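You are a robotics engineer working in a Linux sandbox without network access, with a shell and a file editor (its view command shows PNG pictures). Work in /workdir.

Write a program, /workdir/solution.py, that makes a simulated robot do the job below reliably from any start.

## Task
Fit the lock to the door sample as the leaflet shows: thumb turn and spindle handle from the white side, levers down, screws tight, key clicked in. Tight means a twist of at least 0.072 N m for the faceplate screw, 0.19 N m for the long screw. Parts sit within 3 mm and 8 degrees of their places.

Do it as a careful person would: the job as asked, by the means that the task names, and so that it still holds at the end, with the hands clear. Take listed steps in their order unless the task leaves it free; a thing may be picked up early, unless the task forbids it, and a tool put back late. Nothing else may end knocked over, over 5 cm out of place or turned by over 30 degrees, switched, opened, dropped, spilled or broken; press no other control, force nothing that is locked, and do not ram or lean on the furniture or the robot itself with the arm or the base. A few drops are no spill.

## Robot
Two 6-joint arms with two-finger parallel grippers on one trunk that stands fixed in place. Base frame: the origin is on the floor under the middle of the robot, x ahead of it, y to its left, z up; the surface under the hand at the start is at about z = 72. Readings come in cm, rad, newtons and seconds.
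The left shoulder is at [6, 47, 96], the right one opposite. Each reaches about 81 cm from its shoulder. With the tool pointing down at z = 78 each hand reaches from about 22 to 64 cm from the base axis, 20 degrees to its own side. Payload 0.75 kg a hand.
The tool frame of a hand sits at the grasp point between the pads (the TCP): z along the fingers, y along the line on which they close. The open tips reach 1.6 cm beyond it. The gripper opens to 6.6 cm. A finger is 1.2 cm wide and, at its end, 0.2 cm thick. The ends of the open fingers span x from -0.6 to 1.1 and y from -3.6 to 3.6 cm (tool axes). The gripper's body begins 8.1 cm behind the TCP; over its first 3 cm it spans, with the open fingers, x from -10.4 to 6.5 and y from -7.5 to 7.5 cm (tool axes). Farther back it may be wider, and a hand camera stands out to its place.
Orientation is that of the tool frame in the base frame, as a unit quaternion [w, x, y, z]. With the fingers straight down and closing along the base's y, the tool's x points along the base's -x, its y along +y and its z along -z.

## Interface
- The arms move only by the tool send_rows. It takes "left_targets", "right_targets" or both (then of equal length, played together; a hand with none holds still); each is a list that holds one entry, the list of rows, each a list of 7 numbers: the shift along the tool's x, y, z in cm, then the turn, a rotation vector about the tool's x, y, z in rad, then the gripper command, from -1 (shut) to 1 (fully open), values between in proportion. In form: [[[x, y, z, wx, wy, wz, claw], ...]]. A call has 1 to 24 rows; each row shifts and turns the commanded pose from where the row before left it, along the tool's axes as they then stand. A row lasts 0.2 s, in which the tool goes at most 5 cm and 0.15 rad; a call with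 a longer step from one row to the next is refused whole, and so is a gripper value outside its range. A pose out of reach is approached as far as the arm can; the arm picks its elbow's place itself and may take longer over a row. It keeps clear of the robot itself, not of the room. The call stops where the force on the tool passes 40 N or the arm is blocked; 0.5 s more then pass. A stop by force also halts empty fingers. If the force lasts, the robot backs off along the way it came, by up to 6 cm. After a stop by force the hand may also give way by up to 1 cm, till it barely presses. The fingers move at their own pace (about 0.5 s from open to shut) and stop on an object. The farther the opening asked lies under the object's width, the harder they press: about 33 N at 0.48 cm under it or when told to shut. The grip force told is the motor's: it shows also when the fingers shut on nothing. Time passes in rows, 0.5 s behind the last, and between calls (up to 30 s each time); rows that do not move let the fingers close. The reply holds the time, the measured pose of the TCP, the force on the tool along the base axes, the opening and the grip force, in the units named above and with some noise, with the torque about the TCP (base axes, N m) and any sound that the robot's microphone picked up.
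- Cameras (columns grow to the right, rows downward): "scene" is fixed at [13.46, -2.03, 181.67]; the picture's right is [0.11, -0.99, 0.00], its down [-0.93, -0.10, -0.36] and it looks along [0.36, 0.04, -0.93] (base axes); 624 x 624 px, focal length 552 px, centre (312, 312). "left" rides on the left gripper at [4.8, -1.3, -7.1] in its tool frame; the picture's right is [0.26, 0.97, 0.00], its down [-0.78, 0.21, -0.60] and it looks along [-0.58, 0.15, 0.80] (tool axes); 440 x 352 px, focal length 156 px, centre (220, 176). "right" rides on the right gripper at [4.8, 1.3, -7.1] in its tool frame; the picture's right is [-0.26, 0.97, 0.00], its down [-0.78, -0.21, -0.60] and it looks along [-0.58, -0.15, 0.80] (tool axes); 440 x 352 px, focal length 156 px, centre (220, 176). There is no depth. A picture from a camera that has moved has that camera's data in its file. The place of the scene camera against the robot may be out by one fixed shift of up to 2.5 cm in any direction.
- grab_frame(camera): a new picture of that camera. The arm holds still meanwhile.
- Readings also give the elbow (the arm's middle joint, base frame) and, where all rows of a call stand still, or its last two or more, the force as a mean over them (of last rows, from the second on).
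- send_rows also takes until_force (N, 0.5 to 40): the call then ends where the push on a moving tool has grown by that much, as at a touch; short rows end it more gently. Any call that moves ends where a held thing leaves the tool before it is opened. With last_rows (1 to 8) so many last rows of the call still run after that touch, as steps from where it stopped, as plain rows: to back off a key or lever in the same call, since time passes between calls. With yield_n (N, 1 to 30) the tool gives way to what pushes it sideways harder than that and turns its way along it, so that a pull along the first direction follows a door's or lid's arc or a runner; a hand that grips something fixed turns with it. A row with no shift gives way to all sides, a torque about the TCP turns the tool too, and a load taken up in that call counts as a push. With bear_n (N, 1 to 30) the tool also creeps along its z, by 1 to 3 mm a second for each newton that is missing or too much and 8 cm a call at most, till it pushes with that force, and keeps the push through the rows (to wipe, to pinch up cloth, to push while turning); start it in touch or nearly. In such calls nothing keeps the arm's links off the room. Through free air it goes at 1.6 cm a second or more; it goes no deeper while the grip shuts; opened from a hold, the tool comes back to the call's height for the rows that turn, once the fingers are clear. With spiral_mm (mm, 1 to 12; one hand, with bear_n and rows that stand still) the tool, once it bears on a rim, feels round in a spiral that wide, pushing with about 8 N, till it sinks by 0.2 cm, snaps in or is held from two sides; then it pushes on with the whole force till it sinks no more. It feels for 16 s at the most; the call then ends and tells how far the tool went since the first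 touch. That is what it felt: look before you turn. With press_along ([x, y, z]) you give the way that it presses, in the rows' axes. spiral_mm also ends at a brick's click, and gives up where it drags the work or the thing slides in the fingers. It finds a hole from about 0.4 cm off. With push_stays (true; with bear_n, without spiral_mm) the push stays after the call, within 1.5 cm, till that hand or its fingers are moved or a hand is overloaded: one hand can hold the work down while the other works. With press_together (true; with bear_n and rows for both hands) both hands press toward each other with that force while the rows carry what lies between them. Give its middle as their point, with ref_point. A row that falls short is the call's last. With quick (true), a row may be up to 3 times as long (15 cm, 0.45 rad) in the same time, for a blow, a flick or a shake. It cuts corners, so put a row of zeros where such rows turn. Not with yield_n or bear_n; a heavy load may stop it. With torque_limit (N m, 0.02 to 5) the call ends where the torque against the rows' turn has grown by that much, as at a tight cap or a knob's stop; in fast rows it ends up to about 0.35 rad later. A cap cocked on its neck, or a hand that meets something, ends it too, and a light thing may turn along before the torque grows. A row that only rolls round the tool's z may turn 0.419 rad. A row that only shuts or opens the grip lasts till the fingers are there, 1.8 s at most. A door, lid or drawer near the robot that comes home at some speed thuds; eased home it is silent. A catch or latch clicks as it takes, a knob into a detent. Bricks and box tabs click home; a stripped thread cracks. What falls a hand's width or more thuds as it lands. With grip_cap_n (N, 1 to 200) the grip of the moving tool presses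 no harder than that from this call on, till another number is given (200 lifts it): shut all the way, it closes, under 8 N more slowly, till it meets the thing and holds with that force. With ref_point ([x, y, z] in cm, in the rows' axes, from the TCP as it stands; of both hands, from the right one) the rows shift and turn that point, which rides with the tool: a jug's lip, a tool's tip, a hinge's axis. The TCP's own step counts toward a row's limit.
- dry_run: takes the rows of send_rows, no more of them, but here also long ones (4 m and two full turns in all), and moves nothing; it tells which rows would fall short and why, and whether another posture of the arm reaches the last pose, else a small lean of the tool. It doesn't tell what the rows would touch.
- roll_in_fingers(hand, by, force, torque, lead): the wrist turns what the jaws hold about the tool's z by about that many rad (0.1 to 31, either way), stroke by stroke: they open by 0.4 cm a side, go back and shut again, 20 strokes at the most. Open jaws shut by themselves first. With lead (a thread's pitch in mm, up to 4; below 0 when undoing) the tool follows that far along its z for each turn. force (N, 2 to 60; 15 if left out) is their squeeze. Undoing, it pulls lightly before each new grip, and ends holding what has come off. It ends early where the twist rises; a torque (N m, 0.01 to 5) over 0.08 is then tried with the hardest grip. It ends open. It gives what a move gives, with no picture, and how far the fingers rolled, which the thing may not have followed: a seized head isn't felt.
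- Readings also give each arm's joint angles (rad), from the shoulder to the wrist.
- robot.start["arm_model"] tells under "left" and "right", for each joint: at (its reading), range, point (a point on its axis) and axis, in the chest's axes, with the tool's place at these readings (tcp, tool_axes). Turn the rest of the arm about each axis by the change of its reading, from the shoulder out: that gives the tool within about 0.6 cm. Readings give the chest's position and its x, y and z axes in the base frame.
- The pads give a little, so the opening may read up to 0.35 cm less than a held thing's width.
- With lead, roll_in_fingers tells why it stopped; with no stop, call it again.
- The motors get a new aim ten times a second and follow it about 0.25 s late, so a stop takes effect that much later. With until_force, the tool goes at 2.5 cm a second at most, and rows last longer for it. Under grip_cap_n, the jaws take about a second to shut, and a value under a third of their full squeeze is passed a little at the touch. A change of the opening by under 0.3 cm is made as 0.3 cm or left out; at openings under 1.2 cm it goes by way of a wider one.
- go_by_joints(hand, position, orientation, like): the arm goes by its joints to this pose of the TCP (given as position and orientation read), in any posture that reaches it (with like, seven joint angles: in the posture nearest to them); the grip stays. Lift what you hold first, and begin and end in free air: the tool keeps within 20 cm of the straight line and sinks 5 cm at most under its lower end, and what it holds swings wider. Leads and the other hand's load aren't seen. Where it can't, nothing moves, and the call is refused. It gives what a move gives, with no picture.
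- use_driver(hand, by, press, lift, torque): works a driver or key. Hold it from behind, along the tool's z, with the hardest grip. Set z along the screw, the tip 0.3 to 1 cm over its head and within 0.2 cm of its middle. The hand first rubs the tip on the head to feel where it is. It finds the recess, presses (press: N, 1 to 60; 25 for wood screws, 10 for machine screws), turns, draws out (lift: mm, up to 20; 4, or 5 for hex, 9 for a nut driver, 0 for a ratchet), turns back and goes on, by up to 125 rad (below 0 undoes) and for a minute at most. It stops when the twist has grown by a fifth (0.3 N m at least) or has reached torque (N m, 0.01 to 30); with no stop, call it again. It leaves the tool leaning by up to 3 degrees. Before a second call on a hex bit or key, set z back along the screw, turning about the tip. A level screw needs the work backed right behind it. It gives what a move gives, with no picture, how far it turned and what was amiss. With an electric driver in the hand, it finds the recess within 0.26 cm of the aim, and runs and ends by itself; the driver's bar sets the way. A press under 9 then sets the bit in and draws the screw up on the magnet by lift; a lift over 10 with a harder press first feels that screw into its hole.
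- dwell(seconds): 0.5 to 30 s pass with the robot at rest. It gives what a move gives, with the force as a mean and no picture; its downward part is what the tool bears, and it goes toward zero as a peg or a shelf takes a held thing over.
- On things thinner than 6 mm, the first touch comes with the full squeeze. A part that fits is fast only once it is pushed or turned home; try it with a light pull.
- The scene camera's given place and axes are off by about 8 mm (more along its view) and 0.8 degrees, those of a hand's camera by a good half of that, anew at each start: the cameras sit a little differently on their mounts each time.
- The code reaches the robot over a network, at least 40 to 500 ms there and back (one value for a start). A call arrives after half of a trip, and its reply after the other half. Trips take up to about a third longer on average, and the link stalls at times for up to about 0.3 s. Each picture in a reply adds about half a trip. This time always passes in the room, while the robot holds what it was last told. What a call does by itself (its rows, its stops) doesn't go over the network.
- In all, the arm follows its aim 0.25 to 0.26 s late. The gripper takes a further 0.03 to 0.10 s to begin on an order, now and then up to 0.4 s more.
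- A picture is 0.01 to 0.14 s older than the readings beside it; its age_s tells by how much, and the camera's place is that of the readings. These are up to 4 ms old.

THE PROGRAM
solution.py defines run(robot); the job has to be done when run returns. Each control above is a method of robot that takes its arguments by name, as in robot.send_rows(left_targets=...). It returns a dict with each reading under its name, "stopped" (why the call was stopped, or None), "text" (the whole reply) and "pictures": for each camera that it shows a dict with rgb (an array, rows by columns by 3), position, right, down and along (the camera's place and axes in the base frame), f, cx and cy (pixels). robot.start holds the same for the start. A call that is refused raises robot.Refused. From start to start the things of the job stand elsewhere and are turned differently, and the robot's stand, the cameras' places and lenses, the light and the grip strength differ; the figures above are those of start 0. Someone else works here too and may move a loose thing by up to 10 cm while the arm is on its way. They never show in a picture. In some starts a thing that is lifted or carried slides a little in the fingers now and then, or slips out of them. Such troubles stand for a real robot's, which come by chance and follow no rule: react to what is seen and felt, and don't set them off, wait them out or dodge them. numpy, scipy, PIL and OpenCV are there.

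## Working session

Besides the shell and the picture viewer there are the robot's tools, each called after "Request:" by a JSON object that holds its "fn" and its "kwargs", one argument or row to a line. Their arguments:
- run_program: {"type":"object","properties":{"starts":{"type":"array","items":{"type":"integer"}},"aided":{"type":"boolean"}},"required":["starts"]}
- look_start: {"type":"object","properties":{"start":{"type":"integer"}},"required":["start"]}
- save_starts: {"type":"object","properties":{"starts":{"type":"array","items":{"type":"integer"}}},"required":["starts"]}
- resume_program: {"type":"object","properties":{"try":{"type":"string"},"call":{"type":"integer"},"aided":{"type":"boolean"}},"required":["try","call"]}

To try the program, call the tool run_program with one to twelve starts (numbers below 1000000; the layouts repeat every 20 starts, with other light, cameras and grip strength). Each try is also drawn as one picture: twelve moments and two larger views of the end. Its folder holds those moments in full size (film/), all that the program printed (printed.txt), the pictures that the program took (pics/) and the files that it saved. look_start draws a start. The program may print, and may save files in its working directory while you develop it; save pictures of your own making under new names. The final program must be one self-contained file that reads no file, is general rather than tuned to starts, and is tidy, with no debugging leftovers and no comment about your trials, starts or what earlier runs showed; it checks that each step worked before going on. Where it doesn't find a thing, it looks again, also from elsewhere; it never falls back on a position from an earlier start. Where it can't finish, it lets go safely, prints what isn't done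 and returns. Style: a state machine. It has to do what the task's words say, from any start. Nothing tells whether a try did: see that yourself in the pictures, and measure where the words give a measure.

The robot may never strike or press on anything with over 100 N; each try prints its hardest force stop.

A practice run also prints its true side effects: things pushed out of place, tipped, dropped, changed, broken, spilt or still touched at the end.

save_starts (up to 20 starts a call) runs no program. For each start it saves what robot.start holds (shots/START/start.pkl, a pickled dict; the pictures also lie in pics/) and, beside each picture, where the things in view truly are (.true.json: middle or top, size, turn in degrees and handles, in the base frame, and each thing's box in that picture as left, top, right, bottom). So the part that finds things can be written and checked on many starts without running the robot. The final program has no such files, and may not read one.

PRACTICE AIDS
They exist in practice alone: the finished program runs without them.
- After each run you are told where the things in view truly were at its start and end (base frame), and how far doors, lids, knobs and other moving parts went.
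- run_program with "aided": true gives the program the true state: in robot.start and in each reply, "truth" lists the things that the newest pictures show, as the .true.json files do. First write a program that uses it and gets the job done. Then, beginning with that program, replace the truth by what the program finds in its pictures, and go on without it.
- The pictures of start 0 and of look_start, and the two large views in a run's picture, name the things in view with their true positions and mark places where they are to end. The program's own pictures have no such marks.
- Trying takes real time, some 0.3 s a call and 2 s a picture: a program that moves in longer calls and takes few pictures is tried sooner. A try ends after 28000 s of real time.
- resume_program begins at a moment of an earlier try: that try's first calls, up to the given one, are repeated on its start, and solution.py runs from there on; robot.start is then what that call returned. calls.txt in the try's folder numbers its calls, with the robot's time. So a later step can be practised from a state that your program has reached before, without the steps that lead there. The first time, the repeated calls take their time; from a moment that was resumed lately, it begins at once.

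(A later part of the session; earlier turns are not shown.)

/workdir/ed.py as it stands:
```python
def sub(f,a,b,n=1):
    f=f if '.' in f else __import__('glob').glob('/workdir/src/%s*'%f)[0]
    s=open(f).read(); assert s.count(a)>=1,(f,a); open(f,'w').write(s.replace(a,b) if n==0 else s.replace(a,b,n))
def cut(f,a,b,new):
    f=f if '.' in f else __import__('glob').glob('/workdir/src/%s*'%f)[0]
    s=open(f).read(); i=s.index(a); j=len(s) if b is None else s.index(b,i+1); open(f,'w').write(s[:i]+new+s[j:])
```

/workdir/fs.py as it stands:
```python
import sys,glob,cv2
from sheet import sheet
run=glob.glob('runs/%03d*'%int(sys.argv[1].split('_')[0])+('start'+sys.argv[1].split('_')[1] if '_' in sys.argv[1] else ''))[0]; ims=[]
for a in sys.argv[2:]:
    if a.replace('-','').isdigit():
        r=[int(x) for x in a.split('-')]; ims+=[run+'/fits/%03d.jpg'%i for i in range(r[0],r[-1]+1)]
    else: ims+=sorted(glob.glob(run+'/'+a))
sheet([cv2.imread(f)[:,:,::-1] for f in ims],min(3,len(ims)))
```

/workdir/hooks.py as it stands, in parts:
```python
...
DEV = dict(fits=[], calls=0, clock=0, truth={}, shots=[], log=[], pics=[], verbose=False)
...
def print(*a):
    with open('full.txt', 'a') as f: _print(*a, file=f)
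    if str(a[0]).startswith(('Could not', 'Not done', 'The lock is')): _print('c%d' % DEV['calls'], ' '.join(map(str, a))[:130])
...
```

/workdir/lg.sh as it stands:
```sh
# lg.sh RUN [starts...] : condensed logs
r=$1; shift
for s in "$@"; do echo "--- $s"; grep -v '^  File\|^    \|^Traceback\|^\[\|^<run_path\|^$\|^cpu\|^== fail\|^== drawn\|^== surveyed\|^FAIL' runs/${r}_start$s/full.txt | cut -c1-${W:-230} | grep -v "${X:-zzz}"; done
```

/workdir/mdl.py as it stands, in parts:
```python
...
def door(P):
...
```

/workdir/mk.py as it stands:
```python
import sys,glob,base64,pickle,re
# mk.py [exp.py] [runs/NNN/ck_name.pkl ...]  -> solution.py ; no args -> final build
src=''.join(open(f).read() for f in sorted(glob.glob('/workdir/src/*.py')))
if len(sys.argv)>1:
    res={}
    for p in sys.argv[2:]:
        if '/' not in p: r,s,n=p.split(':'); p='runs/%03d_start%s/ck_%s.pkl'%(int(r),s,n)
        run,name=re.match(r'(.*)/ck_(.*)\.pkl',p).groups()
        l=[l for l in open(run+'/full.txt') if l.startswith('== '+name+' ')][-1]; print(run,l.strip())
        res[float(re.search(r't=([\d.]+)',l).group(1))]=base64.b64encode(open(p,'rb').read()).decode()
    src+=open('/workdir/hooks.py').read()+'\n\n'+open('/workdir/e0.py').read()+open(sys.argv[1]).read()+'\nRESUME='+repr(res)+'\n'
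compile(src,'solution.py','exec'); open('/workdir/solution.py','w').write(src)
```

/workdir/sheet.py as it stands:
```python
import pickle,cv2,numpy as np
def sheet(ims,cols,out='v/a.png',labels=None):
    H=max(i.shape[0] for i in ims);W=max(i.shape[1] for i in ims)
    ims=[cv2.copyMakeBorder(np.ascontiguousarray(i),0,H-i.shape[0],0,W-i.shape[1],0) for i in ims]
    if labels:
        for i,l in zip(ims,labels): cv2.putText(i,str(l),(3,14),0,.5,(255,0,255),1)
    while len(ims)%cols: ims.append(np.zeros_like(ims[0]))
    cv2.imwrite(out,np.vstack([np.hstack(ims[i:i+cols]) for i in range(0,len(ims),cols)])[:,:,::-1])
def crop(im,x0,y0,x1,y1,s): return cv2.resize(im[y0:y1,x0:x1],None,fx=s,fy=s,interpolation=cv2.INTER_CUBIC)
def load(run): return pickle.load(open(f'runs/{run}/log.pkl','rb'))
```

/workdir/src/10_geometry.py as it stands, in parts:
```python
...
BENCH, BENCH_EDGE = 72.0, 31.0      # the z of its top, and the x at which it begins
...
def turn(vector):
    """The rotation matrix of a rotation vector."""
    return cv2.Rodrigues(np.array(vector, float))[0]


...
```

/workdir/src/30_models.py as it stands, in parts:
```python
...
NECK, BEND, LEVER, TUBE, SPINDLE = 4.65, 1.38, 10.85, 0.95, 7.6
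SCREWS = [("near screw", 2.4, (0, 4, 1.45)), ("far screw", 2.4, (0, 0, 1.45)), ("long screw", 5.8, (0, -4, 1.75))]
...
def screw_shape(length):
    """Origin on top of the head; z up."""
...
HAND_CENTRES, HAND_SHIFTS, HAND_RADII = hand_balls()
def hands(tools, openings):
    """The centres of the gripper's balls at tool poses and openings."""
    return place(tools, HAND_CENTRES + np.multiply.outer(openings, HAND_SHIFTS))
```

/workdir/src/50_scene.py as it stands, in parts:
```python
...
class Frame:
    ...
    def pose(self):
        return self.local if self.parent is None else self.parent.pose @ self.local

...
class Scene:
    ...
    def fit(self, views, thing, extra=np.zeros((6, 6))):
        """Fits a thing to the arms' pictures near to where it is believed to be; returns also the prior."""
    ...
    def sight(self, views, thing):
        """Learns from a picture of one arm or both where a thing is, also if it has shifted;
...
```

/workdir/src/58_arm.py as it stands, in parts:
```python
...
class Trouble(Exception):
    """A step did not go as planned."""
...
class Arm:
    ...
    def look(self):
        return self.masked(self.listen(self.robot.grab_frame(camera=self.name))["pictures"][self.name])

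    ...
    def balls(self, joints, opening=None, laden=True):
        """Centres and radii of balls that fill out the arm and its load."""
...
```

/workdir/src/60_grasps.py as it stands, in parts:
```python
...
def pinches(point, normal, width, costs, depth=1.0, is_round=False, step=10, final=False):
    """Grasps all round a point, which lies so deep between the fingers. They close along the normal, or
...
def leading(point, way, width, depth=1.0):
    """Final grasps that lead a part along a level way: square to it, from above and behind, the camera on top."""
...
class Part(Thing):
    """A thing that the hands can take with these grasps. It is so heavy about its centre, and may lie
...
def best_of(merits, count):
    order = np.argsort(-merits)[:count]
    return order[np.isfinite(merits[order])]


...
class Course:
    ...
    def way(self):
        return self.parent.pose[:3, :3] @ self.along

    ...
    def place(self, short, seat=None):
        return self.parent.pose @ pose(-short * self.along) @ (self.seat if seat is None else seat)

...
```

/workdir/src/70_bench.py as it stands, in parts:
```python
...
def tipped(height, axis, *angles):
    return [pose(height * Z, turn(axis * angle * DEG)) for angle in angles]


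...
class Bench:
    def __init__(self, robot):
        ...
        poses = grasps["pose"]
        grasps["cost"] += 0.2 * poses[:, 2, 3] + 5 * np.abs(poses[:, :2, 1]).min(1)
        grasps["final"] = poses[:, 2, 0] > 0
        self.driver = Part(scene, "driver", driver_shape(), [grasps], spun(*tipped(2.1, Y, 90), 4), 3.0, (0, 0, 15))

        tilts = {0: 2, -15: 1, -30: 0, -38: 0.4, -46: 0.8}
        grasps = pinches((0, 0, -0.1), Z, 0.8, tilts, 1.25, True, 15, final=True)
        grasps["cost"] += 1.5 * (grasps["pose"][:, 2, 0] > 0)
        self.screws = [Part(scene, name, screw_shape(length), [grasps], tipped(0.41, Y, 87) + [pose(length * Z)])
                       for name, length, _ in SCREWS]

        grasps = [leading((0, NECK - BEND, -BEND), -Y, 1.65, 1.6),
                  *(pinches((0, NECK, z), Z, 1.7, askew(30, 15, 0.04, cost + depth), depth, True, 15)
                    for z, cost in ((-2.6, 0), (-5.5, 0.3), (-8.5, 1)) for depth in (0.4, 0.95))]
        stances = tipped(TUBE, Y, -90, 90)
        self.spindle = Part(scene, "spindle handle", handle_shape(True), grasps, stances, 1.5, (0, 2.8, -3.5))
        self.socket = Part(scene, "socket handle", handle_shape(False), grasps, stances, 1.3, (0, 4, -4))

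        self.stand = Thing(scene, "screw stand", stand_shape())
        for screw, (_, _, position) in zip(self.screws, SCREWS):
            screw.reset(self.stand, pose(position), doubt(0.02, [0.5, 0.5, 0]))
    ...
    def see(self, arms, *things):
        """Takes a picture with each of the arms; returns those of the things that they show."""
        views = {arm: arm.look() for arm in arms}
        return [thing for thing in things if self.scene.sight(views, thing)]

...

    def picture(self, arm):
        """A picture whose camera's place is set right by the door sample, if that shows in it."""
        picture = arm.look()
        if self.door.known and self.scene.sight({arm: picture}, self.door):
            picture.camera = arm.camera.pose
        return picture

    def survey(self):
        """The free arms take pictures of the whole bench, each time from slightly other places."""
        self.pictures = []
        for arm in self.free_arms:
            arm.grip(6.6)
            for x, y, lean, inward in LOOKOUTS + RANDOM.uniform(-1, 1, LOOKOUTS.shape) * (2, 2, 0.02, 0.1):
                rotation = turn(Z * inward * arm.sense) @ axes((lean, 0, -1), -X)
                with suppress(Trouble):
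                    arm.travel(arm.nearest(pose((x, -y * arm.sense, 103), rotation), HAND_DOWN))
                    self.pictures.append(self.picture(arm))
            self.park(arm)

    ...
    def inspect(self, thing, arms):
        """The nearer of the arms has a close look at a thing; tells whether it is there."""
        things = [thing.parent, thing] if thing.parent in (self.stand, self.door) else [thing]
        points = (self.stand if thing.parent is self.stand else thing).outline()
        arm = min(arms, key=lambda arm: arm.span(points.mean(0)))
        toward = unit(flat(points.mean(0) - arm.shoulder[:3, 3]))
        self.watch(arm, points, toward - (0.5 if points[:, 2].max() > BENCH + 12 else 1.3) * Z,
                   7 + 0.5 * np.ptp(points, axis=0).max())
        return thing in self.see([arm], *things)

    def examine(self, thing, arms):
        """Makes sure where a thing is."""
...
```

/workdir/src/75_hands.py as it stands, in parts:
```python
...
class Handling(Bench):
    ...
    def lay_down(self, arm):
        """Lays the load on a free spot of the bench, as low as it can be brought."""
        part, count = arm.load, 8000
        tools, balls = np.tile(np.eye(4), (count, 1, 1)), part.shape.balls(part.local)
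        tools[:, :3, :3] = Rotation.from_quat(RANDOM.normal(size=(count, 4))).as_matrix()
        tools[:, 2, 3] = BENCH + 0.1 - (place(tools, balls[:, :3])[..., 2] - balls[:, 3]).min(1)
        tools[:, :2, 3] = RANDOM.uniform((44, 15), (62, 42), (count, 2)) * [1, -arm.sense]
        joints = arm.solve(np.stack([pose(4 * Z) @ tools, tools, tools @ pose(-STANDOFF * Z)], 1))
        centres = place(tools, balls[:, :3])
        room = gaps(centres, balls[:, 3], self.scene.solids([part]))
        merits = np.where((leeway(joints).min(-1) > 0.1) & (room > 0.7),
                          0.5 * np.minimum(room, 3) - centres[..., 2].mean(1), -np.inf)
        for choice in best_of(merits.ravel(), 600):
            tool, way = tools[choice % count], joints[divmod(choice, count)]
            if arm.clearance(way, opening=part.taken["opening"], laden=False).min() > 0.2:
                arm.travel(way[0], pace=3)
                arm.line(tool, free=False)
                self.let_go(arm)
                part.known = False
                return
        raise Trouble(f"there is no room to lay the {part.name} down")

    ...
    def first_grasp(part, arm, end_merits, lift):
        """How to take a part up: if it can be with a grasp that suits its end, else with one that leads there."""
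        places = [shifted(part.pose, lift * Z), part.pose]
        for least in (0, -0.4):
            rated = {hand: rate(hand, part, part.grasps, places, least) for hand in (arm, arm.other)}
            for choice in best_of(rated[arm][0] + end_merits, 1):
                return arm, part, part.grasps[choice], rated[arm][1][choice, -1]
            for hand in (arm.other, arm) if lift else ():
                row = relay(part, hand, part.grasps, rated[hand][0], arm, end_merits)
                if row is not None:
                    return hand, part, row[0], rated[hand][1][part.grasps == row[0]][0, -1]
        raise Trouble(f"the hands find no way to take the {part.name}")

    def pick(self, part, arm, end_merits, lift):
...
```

```bash
cd /workdir && X="heard: click\|door sample 0.00\|^Could" W=140 bash lg.sh 120 145 | tail -32; X="heard: click\|door sample 0.00\|^Could" W=140 bash lg.sh 121 153 | head -30; ls runs/121_start153/fits | wc -l; python3 fs.py 121_153 8-19
```

```text
 TROUBLE c270 the far screw is nowhere to be seen < locate examine fetch set_screw
  fit22 c293 r door sample 0.64/40 [0.08 -0.15 0.08 | 0.2 0.1 -1.0] chi 1.1 SHIFT(0.54)
 TROUBLE c309 the far screw is nowhere to be seen < locate examine fetch set_screw
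  fit31 c324 r door sample 0.49/10 [-0.03 -1.05 -0.10 | -0.1 0.1 -1.2] chi 2.7 SHIFT(0.37) UNSEEN
  fit32 c327 r door sample 0.96/9 [-0.01 -1.08 -0.10 | -0.1 0.1 -0.2] chi 2.6 SHIFT(0.49)
  fit33 c329 r door sample 0.90/47 [-0.08 0.61 0.08 | 0.1 -0.2 1.5] chi 1.9 SHIFT(0.72)
  fit36 c339 r door sample 0.84/11 [-0.08 -0.06 0.01 | 0.0 0.0 -0.6] chi 0.5 SHIFT(0.77)
 noted far screw [ 52.4 -26.4  74.4] 156
  fit42 c355 r far screw 0.26/40 [0.16 0.10 -0.09 | 0.6 -1.0 0.2] chi 1.2 UNSEEN
 TROUBLE c355 the far screw is not where it was < clasp take pick fetch set_screw
  fit45 c371 r far screw 0.37/75 [0.51 -0.46 -0.04 | -0.0 0.1 -0.3] chi 3.4 UNSEEN
  fit46 c373 r far screw 0.31/77 [-0.06 -0.06 0.00 | 0.3 -0.3 -0.0] chi 0.5 UNSEEN
  fit52 c388 r door sample 0.43/5 [-0.01 -0.02 -0.04 | -0.0 -0.0 0.0] chi 0.2 UNSEEN
  fit53 c392 r door sample 0.73/3 [-0.02 -0.04 -0.02 | -0.0 0.0 0.0] chi 0.4 UNSEEN
 noted far screw [ 31.3 -42.7  74.4] -30
  fit57 c402 r far screw 0.06/102 [0.02 0.02 -0.02 | -0.5 1.3 -0.0] chi 0.4 UNSEEN
 TROUBLE c402 the far screw is not where it was < examine fetch set_screw
  fit60 c414 r far screw 0.03/95 [-0.08 -0.03 -0.00 | -0.4 -0.2 -0.0] chi 0.2 UNSEEN
  fit61 c416 r far screw 0.28/55 [5.21 3.50 0.23 | -0.1 0.9 0.1] chi 5.7 SHIFT(0.04) UNSEEN
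  fit71 c439 r door sample 0.85/4 [0.07 -0.01 -0.03 | -0.0 -0.0 -0.0] chi 0.4 UNSEEN
 noted far screw [ 50.4 -55.1  74.4] -156
  fit73 c445 r far screw 0.73/43 [1.88 -4.77 0.64 | -0.3 -0.4 -0.1] chi 5.1 SHIFT(0.04)
 TROUBLE c445 the far screw has moved < clasp take pick fetch set_screw
  fit77 c461 r far screw 0.73/39 [1.03 -0.09 -0.02 | -0.2 0.2 0.0] chi 1.2 SHIFT(0.64)
 TROUBLE c465 the fingers missed the far screw < clasp take pick fetch set_screw
 took l door sample w3.87 0/40u q[ 1.2  0.6  1.6 -1.1  0.9 -1.3]
 hauling [12.3,0.1,0.0]~4/F23 [11.7,0.1,0.0]~5/F18 [11.1,0.1,-0.0]~5/F18 [10.2,-0.1,0.0]~5/F18 [9.3,-0.2,0.0]~5/F20 [8.3,-0.1,-0.0]~5/F21 [7
 haul left 0.10
 noted door sample [55.2  5.  72. ] -0
 shifted [12.38  0.  ] -> [54.92  4.81]
Not done: set the far faceplate screw; tighten the far faceplate screw; tighten the near faceplate screw; put the driver back; put the cylin
== END  call 520  t=1123.8  cpu 40
--- 153
drops ['near screw', 'cylinder']
 took r near screw w0.78 -14/30d q[ 0.6  0.6  2.3  1.  -0.9 -0.3]
  [163] heard: thud
c164 dropped near screw [ 46.5 -28.9  85.6]
 TROUBLE c164 the held thing left the tool < fetch set_screw
 noted near screw [ 43.1 -25.1  74.4] 78
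 TROUBLE c200 the fingers missed the near screw < clasp take pick fetch set_screw
 TROUBLE c224 the fingers missed the near screw < clasp take pick fetch set_screw
 TROUBLE c249 the fingers missed the near screw < clasp take pick fetch set_screw
  fit28 c269 r near screw 0.85/37 [1.15 0.22 0.04 | 0.0 -0.1 -0.0] chi 1.3 SHIFT(0.73)
 TROUBLE c273 the fingers missed the near screw < clasp take pick fetch set_screw
 TROUBLE c297 the fingers missed the near screw < clasp take pick fetch set_screw
 TROUBLE c321 the fingers missed the near screw < clasp take pick fetch set_screw
 took r door sample w3.86 -0/40u q[ 1.2  0.6  1.6 -1.1  0.9 -1.3]
 hauling [12.3,-0.1,-0.0]~3/F18 [11.9,-0.1,-0.0]~4/F20 [11.4,-0.1,-0.0]~5/F20 [10.4,0.1,0.0]~5/F16 [9.3,0.1,0.0]~5/F18 [8.6,0.1,0.1]~5/F19 [
 haul left 0.01
 noted door sample [55.6 -5.2 72. ] 0
 shifted [12.4   0.01] -> [54.59 -5.11]
Not done: set the near faceplate screw; set the far faceplate screw; tighten the far faceplate screw; tighten the near faceplate screw; put 
== END  call 380  t=875.7  cpu 15
46
```

View /workdir/v/a.png

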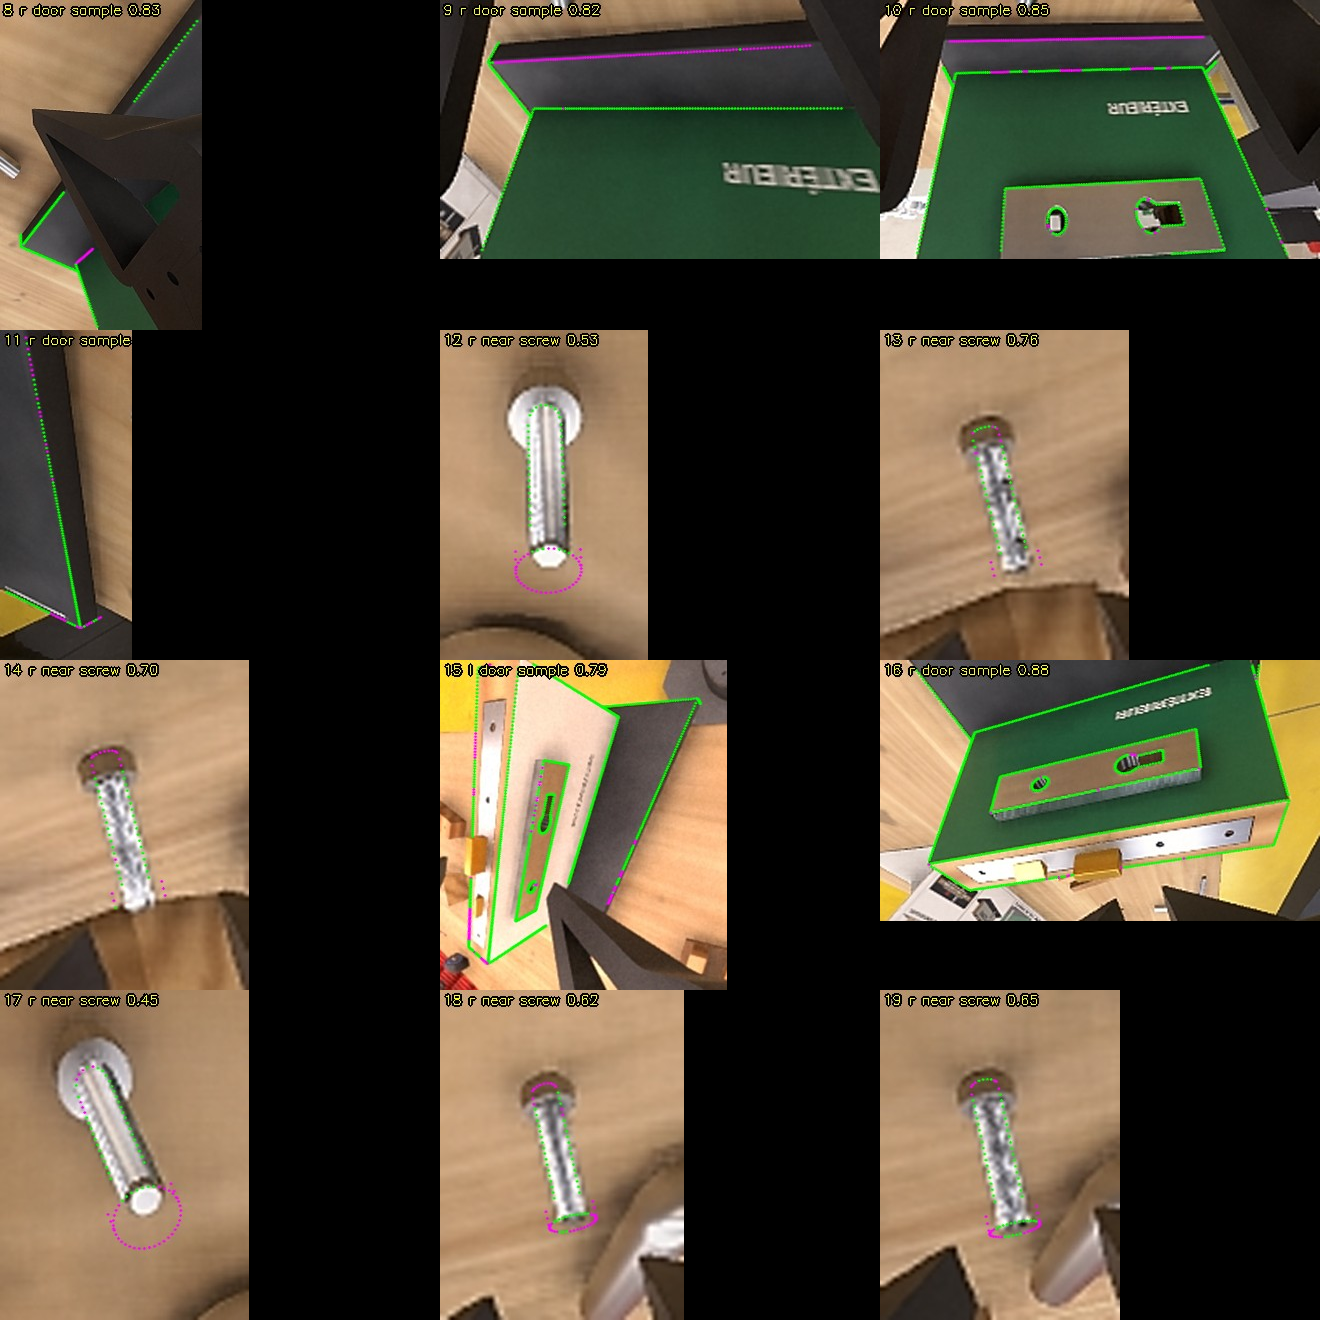

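```bash
cd /workdir && ls runs/120_start145/pics | head -50 | tr '\n' ' '; ls runs/120_start145/film; python3 - <<'E'
import pickle,cv2
from sheet import sheet
P=pickle.load(open('runs/120_start145/fits.pkl','rb'))
sheet([cv2.imdecode(e['rgb'],1) for e in P[7:19]],4)
E
```

```text
249_left.json 249_left.png 252_right.json 252_right.png 256_right.json 256_right.png 258_right.json 258_right.png 263_right.json 263_right.png 278_left.json 278_left.png 281_right.json 281_right.png 287_right.json 287_right.png 290_right.json 290_right.png 292_right.json 292_right.png 296_right.json 296_right.png 300_right.json 300_right.png 303_right.json 303_right.png 306_right.json 306_right.png 308_right.json 308_right.png 310_right.json 310_right.png 313_right.json 313_right.png 321_left.json 321_left.png 324_right.json 324_right.png 329_right.json 329_right.png 331_right.json 331_right.png 335_right.json 335_right.png 338_right.json 338_right.png 342_right.json 342_right.png 345_right.json 345_right.png 00_0s.png
01_36s.png
02_75s.png
03_134s.png
04_199s.png
05_280s.png
06_346s.png
07_477s.png
08_671s.png
09_841s.png
10_988s.png
11_1124s.png
```

View /workdir/v/a.png

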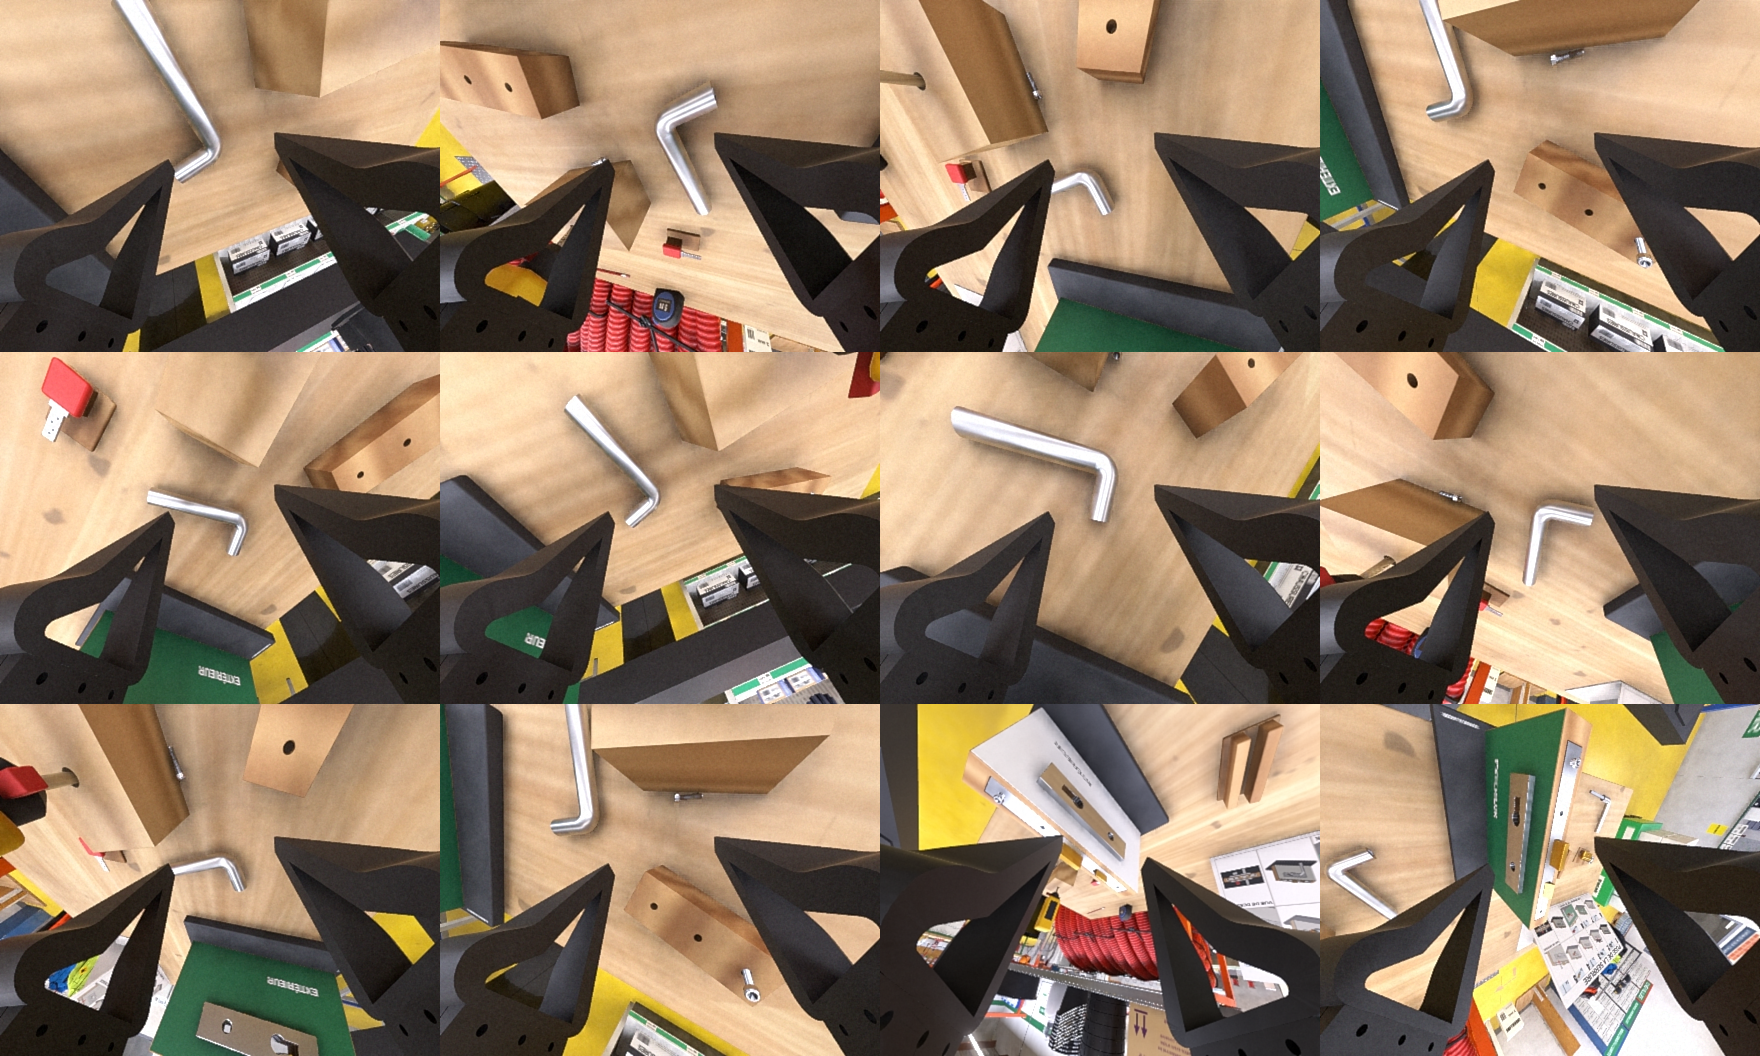

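```bash
cd /workdir && python3 - <<'E'
from ed import *
cut('70','''        self.screws = [Part(''','''
        grasps = [leading((0, NECK''','''        self.screws = []
        for name, length, _ in SCREWS:
            shank = pinches((0, 0, 0.7 - length), Z, 0.35, {30: 2, 45: 2, 60: 2}, 1.2, True, 30)
            stances = tipped(0.41, Y, 87) + tipped(length, Y, 0) + tipped(0, Y, 180)
            self.screws.append(Part(scene, name, screw_shape(length), [grasps, shank], stances))
''')
cut('70','''    def picture(self, arm):''','''    def survey(self):''','')
sub('70','''                    self.pictures.append(self.picture(arm))
''','''                    picture = arm.look()
                    if self.door.known and self.scene.sight({arm: picture}, self.door):
                        picture.camera = arm.camera.pose
                    self.pictures.append(picture)
''')
sub('70','self.pictures.append(self.picture(arm))','self.pictures.append(arm.look())')
sub('75','''        """How to take a part up: if it can be with a grasp that suits its end, else with one that leads there."""
''','''        """How to take a part up: if it can be with a grasp that suits its end, else with one that leads there,
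        else with any, to lay it down in a better way."""
''')
sub('75','''        raise Trouble(f"the hands find no way to take the {part.name}")
''','''        for hand in (arm, arm.other) if lift and part.parent is None and not part.borne else ():
            for choice in best_of(rated[hand][0], 1):
                return hand, part, part.grasps[choice], rated[hand][1][choice, -1]
        raise Trouble(f"the hands find no way to take the {part.name}")
''')
E
cat > e7.py <<'E'
def develop(job):
    DEV['stop'] = 'SET_FAR'; DEV['first'] = 'SET_NEAR'; job.screws[0].known = False
E
diff old/src_108/70_bench.py src/70_bench.py; python3 mk.py e7.py 121:153:END 109:153:END 109:149:END; grep "noted near" runs/109_start1{53,49}/full.txt
```

```text
65,66c65,69
<         stances = tipped(0.41, Y, 87)
<         self.screws = [Part(scene, name, screw_shape(length), [grasps], stances) for name, length, _ in SCREWS]
---
>         self.screws = []
>         for name, length, _ in SCREWS:
>             shank = pinches((0, 0, 0.7 - length), Z, 0.35, {30: 2, 45: 2, 60: 2}, 1.2, True, 30)
>             stances = tipped(0.41, Y, 87) + tipped(length, Y, 0) + tipped(0, Y, 180)
>             self.screws.append(Part(scene, name, screw_shape(length), [grasps, shank], stances))
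126a130,140
>     def comb(self, point):
>         """The nearer free arm takes close pictures of the bench all round a point."""
>         arm, self.pictures = min(self.free_arms, key=lambda arm: arm.span(point)), []
>         patch = lattice((-5, -5), (5, 5), 5).reshape(-1, 3) + flat(point) + BENCH * Z
>         arm.grip(6.6)
>         for angle in np.arange(0, 360, 72) + RANDOM.uniform(0, 72):
>             aside = turn(Z * angle * DEG) @ X
>             with suppress(Trouble):
>                 self.watch(arm, patch + 3 * aside, -0.4 * aside - Z, 15)
>                 self.pictures.append(arm.look())
> 
162c176,177
<         """Finds a thing anywhere on the bench in new pictures; or first, on its rest, in the last ones."""
---
>         """Finds a thing anywhere on the bench in new pictures; or first, on its rest, in the last ones.
>         A screw shows only from near by, and is looked for around where it was last."""
166c181,183
<             if again:
---
>             if thing in self.screws:
>                 self.comb(thing.pose[:3, 3])
>             elif again:
runs/121_start153 == END  call 380  t=875.7  cpu 15
runs/109_start153 == END  call 339  t=757.4  cpu 38
runs/109_start149 == END  call 287  t=602.2  cpu 38
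runs/109_start153/full.txt: noted near screw [ 45.5 -29.   72.4] 139
runs/109_start153/full.txt: noted near screw [ 91.6 -33.8  72.4] -64
runs/109_start149/full.txt: noted near screw [ 86.5 -28.8  72.4] -64
```

Request:
{"fn": "resume_program", "kwargs": {
  "try": "121_start153",
  "call": 380
}}

```text
start 153: the program ran to its end; ended at 1129 s after 94 calls; force stops 0; side effects: wj plate screw is still touched; picture: runs/122_start153/film.png
truly, at the start (base frame, cm): mortise lock middle [55.0, 16.9, 77.5], turned -77.0 degrees; lock cylinder middle [58.9, 38.3, 74.5], turned 167.0 degrees; spindle handle middle [39.2, 31.4, 72.9], turned -8.0 degrees; socket handle middle [52.8, -22.2, 72.9], turned -16.0 degrees; door key middle [70.2, -19.8, 74.4], turned -86.0 degrees; long screw middle [46.1, -41.9, 75.4], turned -104.0 degrees; door sample middle [57.0, -5.0, 81.2], turned -90.0 degrees; lock holder middle [55.0, 16.9, 74.0], turned -77.0 degrees
truly, at the end (base frame, cm): mortise lock middle [54.2, -5.1, 87.7], turned -90.0 degrees; lock cylinder middle [58.9, 38.3, 74.5], turned 167.0 degrees; spindle handle middle [39.2, 31.4, 72.9], turned -8.0 degrees; socket handle middle [52.8, -22.2, 72.9], turned -16.0 degrees; door key middle [70.2, -19.8, 74.4], turned -86.0 degrees; faceplate screw middle [43.2, -25.3, 75.1], turned 118.0 degrees; long screw middle [46.1, -41.9, 75.4], turned -104.0 degrees; screw stand middle [47.0, -38.0, 74.2], turned -104.0 degrees; electric cross screwdriver shaft middle [64.9, -35.8, 77.5], turned to -0.0 degrees (shut 0.0, open 360.0); door sample middle [54.1, -5.0, 81.2], turned -90.0 degrees; tool block middle [64.9, -35.8, 75.5], turned -71.0 degrees; way bar (green end pushed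 in: it drives in; red: o middle [64.4, -36.0, 82.8], slid to 0.5 (shut -0.5, open 0.5); electric cross screwdriver middle [64.8, -35.8, 87.9], turned -71.0 degrees; key rest middle [70.2, -20.0, 73.0], turned -86.0 degrees; cylinder rest middle [58.6, 37.2, 73.0], turned -126.0 degrees; lock holder middle [55.0, 17.0, 74.0], turned -76.0 degrees
truly, parts that move: way bar (green end pushed in: it drives in; red: o slides from -5 (shut) to 5 (open) mm: 5 at the start, 5 to 5 on the way, 5 at the end; electric cross screwdriver shaft turns from 0 (shut) to 360 (open) degrees: -0 at the start, -0 to -0 on the way, -0 at the end
c404 Could not set the near faceplate screw: the near screw has slipped
c415 Could not set the near faceplate screw: there is no room to lay the near screw down
c427 Could not set the near faceplate screw: there is no room to lay the near screw down
c436 Could not recover from trouble: there is no room to lay the near screw down
c445 Could not recover from trouble: there is no room to lay the near screw down
c454 Could not recover from trouble: there is no room to lay the near screw down
c463 Could not recover from trouble: there is no room to lay the near screw down
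c474 Not done: set the near faceplate screw; set the far faceplate screw; tighten the far faceplate screw; tighten the near faceplate s
```

```bash
cd /workdir && X="heard: click\|door sample 0.00\|^Could" W=140 bash lg.sh 122 153 | head -20; python3 fs.py 122_153 0-8
```

```text
--- 153
 noted near screw [ 43.5 -25.5  72. ] 78
 took r near screw w0.25 78/60u q[0.3 0.6 2.  1.1 0.5 1.1]
  fit3 c404 r near screw 0.00/0 [0.00 0.00 0.00 | 0.0 0.0 0.0] chi 0.0 UNSEEN
 TROUBLE c404 the near screw has slipped < check_hold pick fetch set_screw
 regain True
 TROUBLE c415 there is no room to lay the near screw down < lay_down hand_over fetch set_screw
 regain True
 TROUBLE c427 there is no room to lay the near screw down < lay_down hand_over fetch set_screw
 regain True
 TROUBLE c436 there is no room to lay the near screw down < lay_down recover
 regain True
 TROUBLE c445 there is no room to lay the near screw down < lay_down recover
 regain True
 TROUBLE c454 there is no room to lay the near screw down < lay_down recover
 regain True
 TROUBLE c463 there is no room to lay the near screw down < lay_down recover
 regain True
 TROUBLE c472 there is no room to lay the near screw down < lay_down recover give_up
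 TROUBLE c473 there is no room to lay the near screw down < lay_down unload give_up
```

View /workdir/v/a.png

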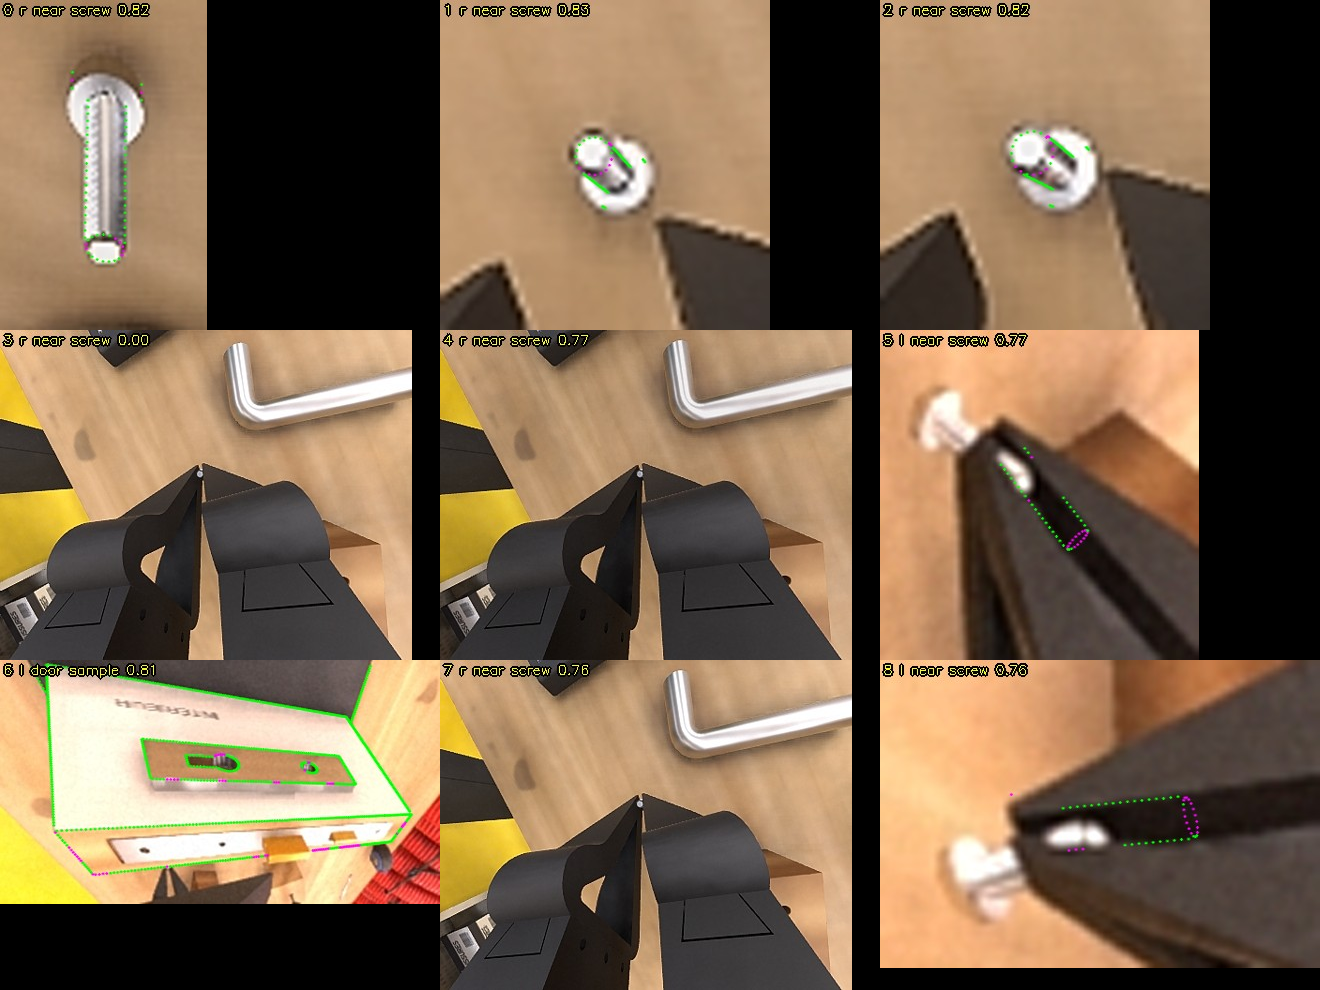

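```bash
cd /workdir && python3 - <<'E'
from ed import *
sub('70','''{30: 2, 45: 2, 60: 2}, 1.2, True, 30)
''','''{35: 2, 45: 2.5}, 1.2, True, 30)
            shank = shank[shank["pose"][:, 2, 0] > 0]       # with the camera on the head's side
''')
sub('75','''        tools[:, 2, 3] = BENCH + 0.1 - (place(tools, balls[:, :3])[..., 2] - balls[:, 3]).min(1)
''','''        tools[:, 2, 3] = BENCH + np.maximum((balls[:, 3] - place(tools, balls[:, :3])[..., 2]).max(1) + 0.1,
                                            (HAND_RADII - hands(tools, part.taken["opening"])[..., 2]).max(1) + 0.25)
''')
E
python3 mk.py e7.py 121:153:END 109:153:END 109:149:END
```

```text
runs/121_start153 == END  call 380  t=875.7  cpu 15
runs/109_start153 == END  call 339  t=757.4  cpu 38
runs/109_start149 == END  call 287  t=602.2  cpu 38
```

Request:
{"fn": "resume_program", "kwargs": {
  "try": "121_start153",
  "call": 380
}}

```text
start 153: the program ran to its end; ended at 1327 s after 186 calls; force stops 0; side effects: none; picture: runs/123_start153/film.png
truly, at the start (base frame, cm): mortise lock middle [55.0, 16.9, 77.5], turned -77.0 degrees; lock cylinder middle [58.9, 38.3, 74.5], turned 167.0 degrees; spindle handle middle [39.2, 31.4, 72.9], turned -8.0 degrees; socket handle middle [52.8, -22.2, 72.9], turned -16.0 degrees; door key middle [70.2, -19.8, 74.4], turned -86.0 degrees; long screw middle [46.1, -41.9, 75.4], turned -104.0 degrees; door sample middle [57.0, -5.0, 81.2], turned -90.0 degrees; lock holder middle [55.0, 16.9, 74.0], turned -77.0 degrees
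truly, at the end (base frame, cm): 
truly, parts that move: electric cross screwdriver shaft turns from 0 (shut) to 360 (open) degrees: -0 at the start, -0 to -0 on the way, -0 at the end; way bar (green end pushed in: it drives in; red: o slides from -5 (shut) to 5 (open) mm: 5 at the start, 5 to 5 on the way, 5 at the end
c404 Could not set the near faceplate screw: the fingers missed the near screw
c430 Could not set the near faceplate screw: the fingers missed the near screw
c453 Could not set the near faceplate screw: the fingers missed the near screw
c476 Could not set the near faceplate screw: the fingers missed the near screw
c500 Could not set the near faceplate screw: the fingers missed the near screw
c525 Could not set the near faceplate screw: the fingers missed the near screw
c549 Could not set the near faceplate screw: the fingers missed the near screw
c566 Not done: set the near faceplate screw; set the far faceplate screw; tighten the far faceplate screw; tighten the near faceplate s
```

```bash
cd /workdir && X="heard: click\|door sample 0.00\|^Could" W=140 bash lg.sh 123 153 | head -8; python3 fs.py 123_153 0-2 5-7; cat > solution.py <<'E'
def run(robot):
    r = robot.start; print(r['right_position'], r['right_grip_width'], r['right_contact_force'])
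    robot.grab_frame(camera='right')
E
```

```text
--- 153
 noted near screw [ 43.5 -25.3  74.4] -168
 TROUBLE c404 the fingers missed the near screw < clasp take pick fetch set_screw
 TROUBLE c430 the fingers missed the near screw < clasp take pick fetch set_screw
 TROUBLE c453 the fingers missed the near screw < clasp take pick fetch set_screw
 TROUBLE c476 the fingers missed the near screw < clasp take pick fetch set_screw
 TROUBLE c500 the fingers missed the near screw < clasp take pick fetch set_screw
 TROUBLE c525 the fingers missed the near screw < clasp take pick fetch set_screw
```

Request:
{"fn": "resume_program", "kwargs": {
  "try": "123_start153",
  "call": 404
}}

```text
start 153: the program ran to its end; ended at 931 s after 1 calls; force stops 0; side effects: wj plate screw is still touched; picture: runs/124_start153/film.png
truly, at the start (base frame, cm): mortise lock middle [55.0, 16.9, 77.5], turned -77.0 degrees; lock cylinder middle [58.9, 38.3, 74.5], turned 167.0 degrees; spindle handle middle [39.2, 31.4, 72.9], turned -8.0 degrees; socket handle middle [52.8, -22.2, 72.9], turned -16.0 degrees; door key middle [70.2, -19.8, 74.4], turned -86.0 degrees; long screw middle [46.1, -41.9, 75.4], turned -104.0 degrees; door sample middle [57.0, -5.0, 81.2], turned -90.0 degrees; lock holder middle [55.0, 16.9, 74.0], turned -77.0 degrees
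truly, at the end (base frame, cm): mortise lock middle [54.2, -5.1, 87.7], turned -90.0 degrees; lock cylinder middle [58.9, 38.3, 74.5], turned 167.0 degrees; spindle handle middle [39.2, 31.4, 72.9], turned -8.0 degrees; socket handle middle [52.8, -22.2, 72.9], turned -16.0 degrees; door key middle [70.2, -19.8, 74.4], turned -86.0 degrees; faceplate screw middle [43.2, -25.3, 73.2], turned 124.0 degrees; long screw middle [46.1, -41.9, 75.4], turned -104.0 degrees; screw stand middle [47.0, -38.0, 74.2], turned -104.0 degrees; door sample middle [54.1, -5.0, 81.2], turned -90.0 degrees; tool block middle [64.9, -35.8, 75.5], turned -71.0 degrees; electric cross screwdriver shaft middle [64.9, -35.8, 77.5], turned to -0.0 degrees (shut 0.0, open 360.0); way bar (green end pushed in: it drives in; red: o middle [64.4, -36.0, 82.8], slid to 0.5 (shut -0.5, open 0.5); electric cross screwdriver middle [64.8, -35.8, 87.9], turned -71.0 degrees; key rest middle [70.2, -20.0, 73.0], turned -86.0 degrees; cylinder rest middle [58.6, 37.2, 73.0], turned -126.0 degrees; lock holder middle [55.0, 17.0, 74.0], turned -76.0 degrees
truly, parts that move: electric cross screwdriver shaft turns from 0 (shut) to 360 (open) degrees: -0 at the start, -0 to -0 on the way, -0 at the end; way bar (green end pushed in: it drives in; red: o slides from -5 (shut) to 5 (open) mm: 5 at the start, 5 to 5 on the way, 5 at the end
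[42.89, -25.55, 74.64] 0.27 [-0.1, 0.5, -0.6]
```

View /workdir/v/a.png

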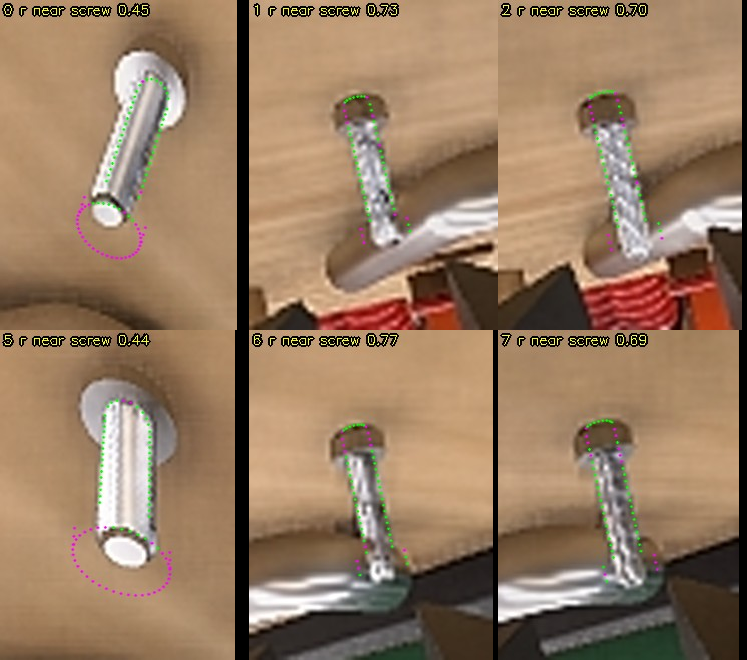

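```bash
cd /workdir && python3 - <<'E'
from ed import *
sub('70','''        return thing in self.see([arm], *things)

''','''        if thing in self.screws and thing.parent is None:
            self.tell_ends(thing, {arm: arm.look()})
        return thing in self.see([arm], *things)

    def tell_ends(self, screw, views):
        """A loose screw is easily taken end for end; a close view decides."""
        first, support = screw.local, self.scene.fit(views, screw)[0].support
        screw.local = first @ pose(-screw.shape.length * Z, turn(np.pi * X))
        if self.scene.fit(views, screw)[0].support < support:
            screw.local = first

''')
sub('e7.py',"job.screws[0].known = False","s = job.screws[0]; s.known = False\n    if s.pose[0, 3] > 70: s.local = pose((46, -28, 75))")
E
python3 mk.py e7.py 121:153:END 109:153:END 109:149:END
```

```text
runs/121_start153 == END  call 380  t=875.7  cpu 15
runs/109_start153 == END  call 339  t=757.4  cpu 38
runs/109_start149 == END  call 287  t=602.2  cpu 38
```

Request:
{"fn": "resume_program", "kwargs": {
  "try": "121_start153",
  "call": 380
}}

```text
start 153: the program ran to its end; ended at 1324 s after 177 calls; force stops 1, the hardest at 49 N; side effects: none; picture: runs/125_start153/film.png
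truly, at the start (base frame, cm): mortise lock middle [55.0, 16.9, 77.5], turned -77.0 degrees; lock cylinder middle [58.9, 38.3, 74.5], turned 167.0 degrees; spindle handle middle [39.2, 31.4, 72.9], turned -8.0 degrees; socket handle middle [52.8, -22.2, 72.9], turned -16.0 degrees; door key middle [70.2, -19.8, 74.4], turned -86.0 degrees; long screw middle [46.1, -41.9, 75.4], turned -104.0 degrees; door sample middle [57.0, -5.0, 81.2], turned -90.0 degrees; lock holder middle [55.0, 16.9, 74.0], turned -77.0 degrees
truly, at the end (base frame, cm): mortise lock middle [54.2, -5.1, 87.7], turned -90.0 degrees; lock cylinder middle [58.9, 38.3, 74.5], turned 167.0 degrees; spindle handle middle [39.2, 31.4, 72.9], turned -8.0 degrees; socket handle middle [52.8, -22.2, 72.9], turned -16.0 degrees; door key middle [70.2, -19.8, 74.4], turned -86.0 degrees; faceplate screw middle [58.5, -36.9, 72.3], turned -150.0 degrees; long screw middle [46.1, -41.9, 75.4], turned -104.0 degrees; screw stand middle [47.0, -38.0, 74.2], turned -104.0 degrees; electric cross screwdriver middle [64.8, -35.8, 87.9], turned -71.0 degrees; way bar (green end pushed in: it drives in; red: o middle [64.4, -36.0, 82.8], slid to 0.5 (shut -0.5, open 0.5); cylinder rest middle [58.6, 37.2, 73.0], turned -126.0 degrees; electric cross screwdriver shaft middle [64.9, -35.8, 77.5], turned to -0.0 degrees (shut 0.0, open 360.0)
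truly, parts that move: electric cross screwdriver shaft turns from 0 (shut) to 360 (open) degrees: -0 at the start, -0 to -0 on the way, -0 at the end; way bar (green end pushed in: it drives in; red: o slides from -5 (shut) to 5 (open) mm: 5 at the start, 5 to 5 on the way, 5 at the end
c414 Could not set the near faceplate screw: the hands find no way to turn the near screw round
c458 Could not set the near faceplate screw: stopped in row 1 (right hand): the force on the tool passed its limit at 49 N (the reading
c475 Could not set the near faceplate screw: the hands find no way to take the near screw
c500 Could not set the near faceplate screw: the fingers missed the near screw
c517 Could not set the near faceplate screw: the hands find no way to take the near screw
c530 Could not set the near faceplate screw: the hands find no way to take the near screw
c543 Could not set the near faceplate screw: the hands find no way to take the near screw
c557 Not done: set the near faceplate screw; set the far faceplate screw; tighten the far faceplate screw; tighten the near faceplate s
```

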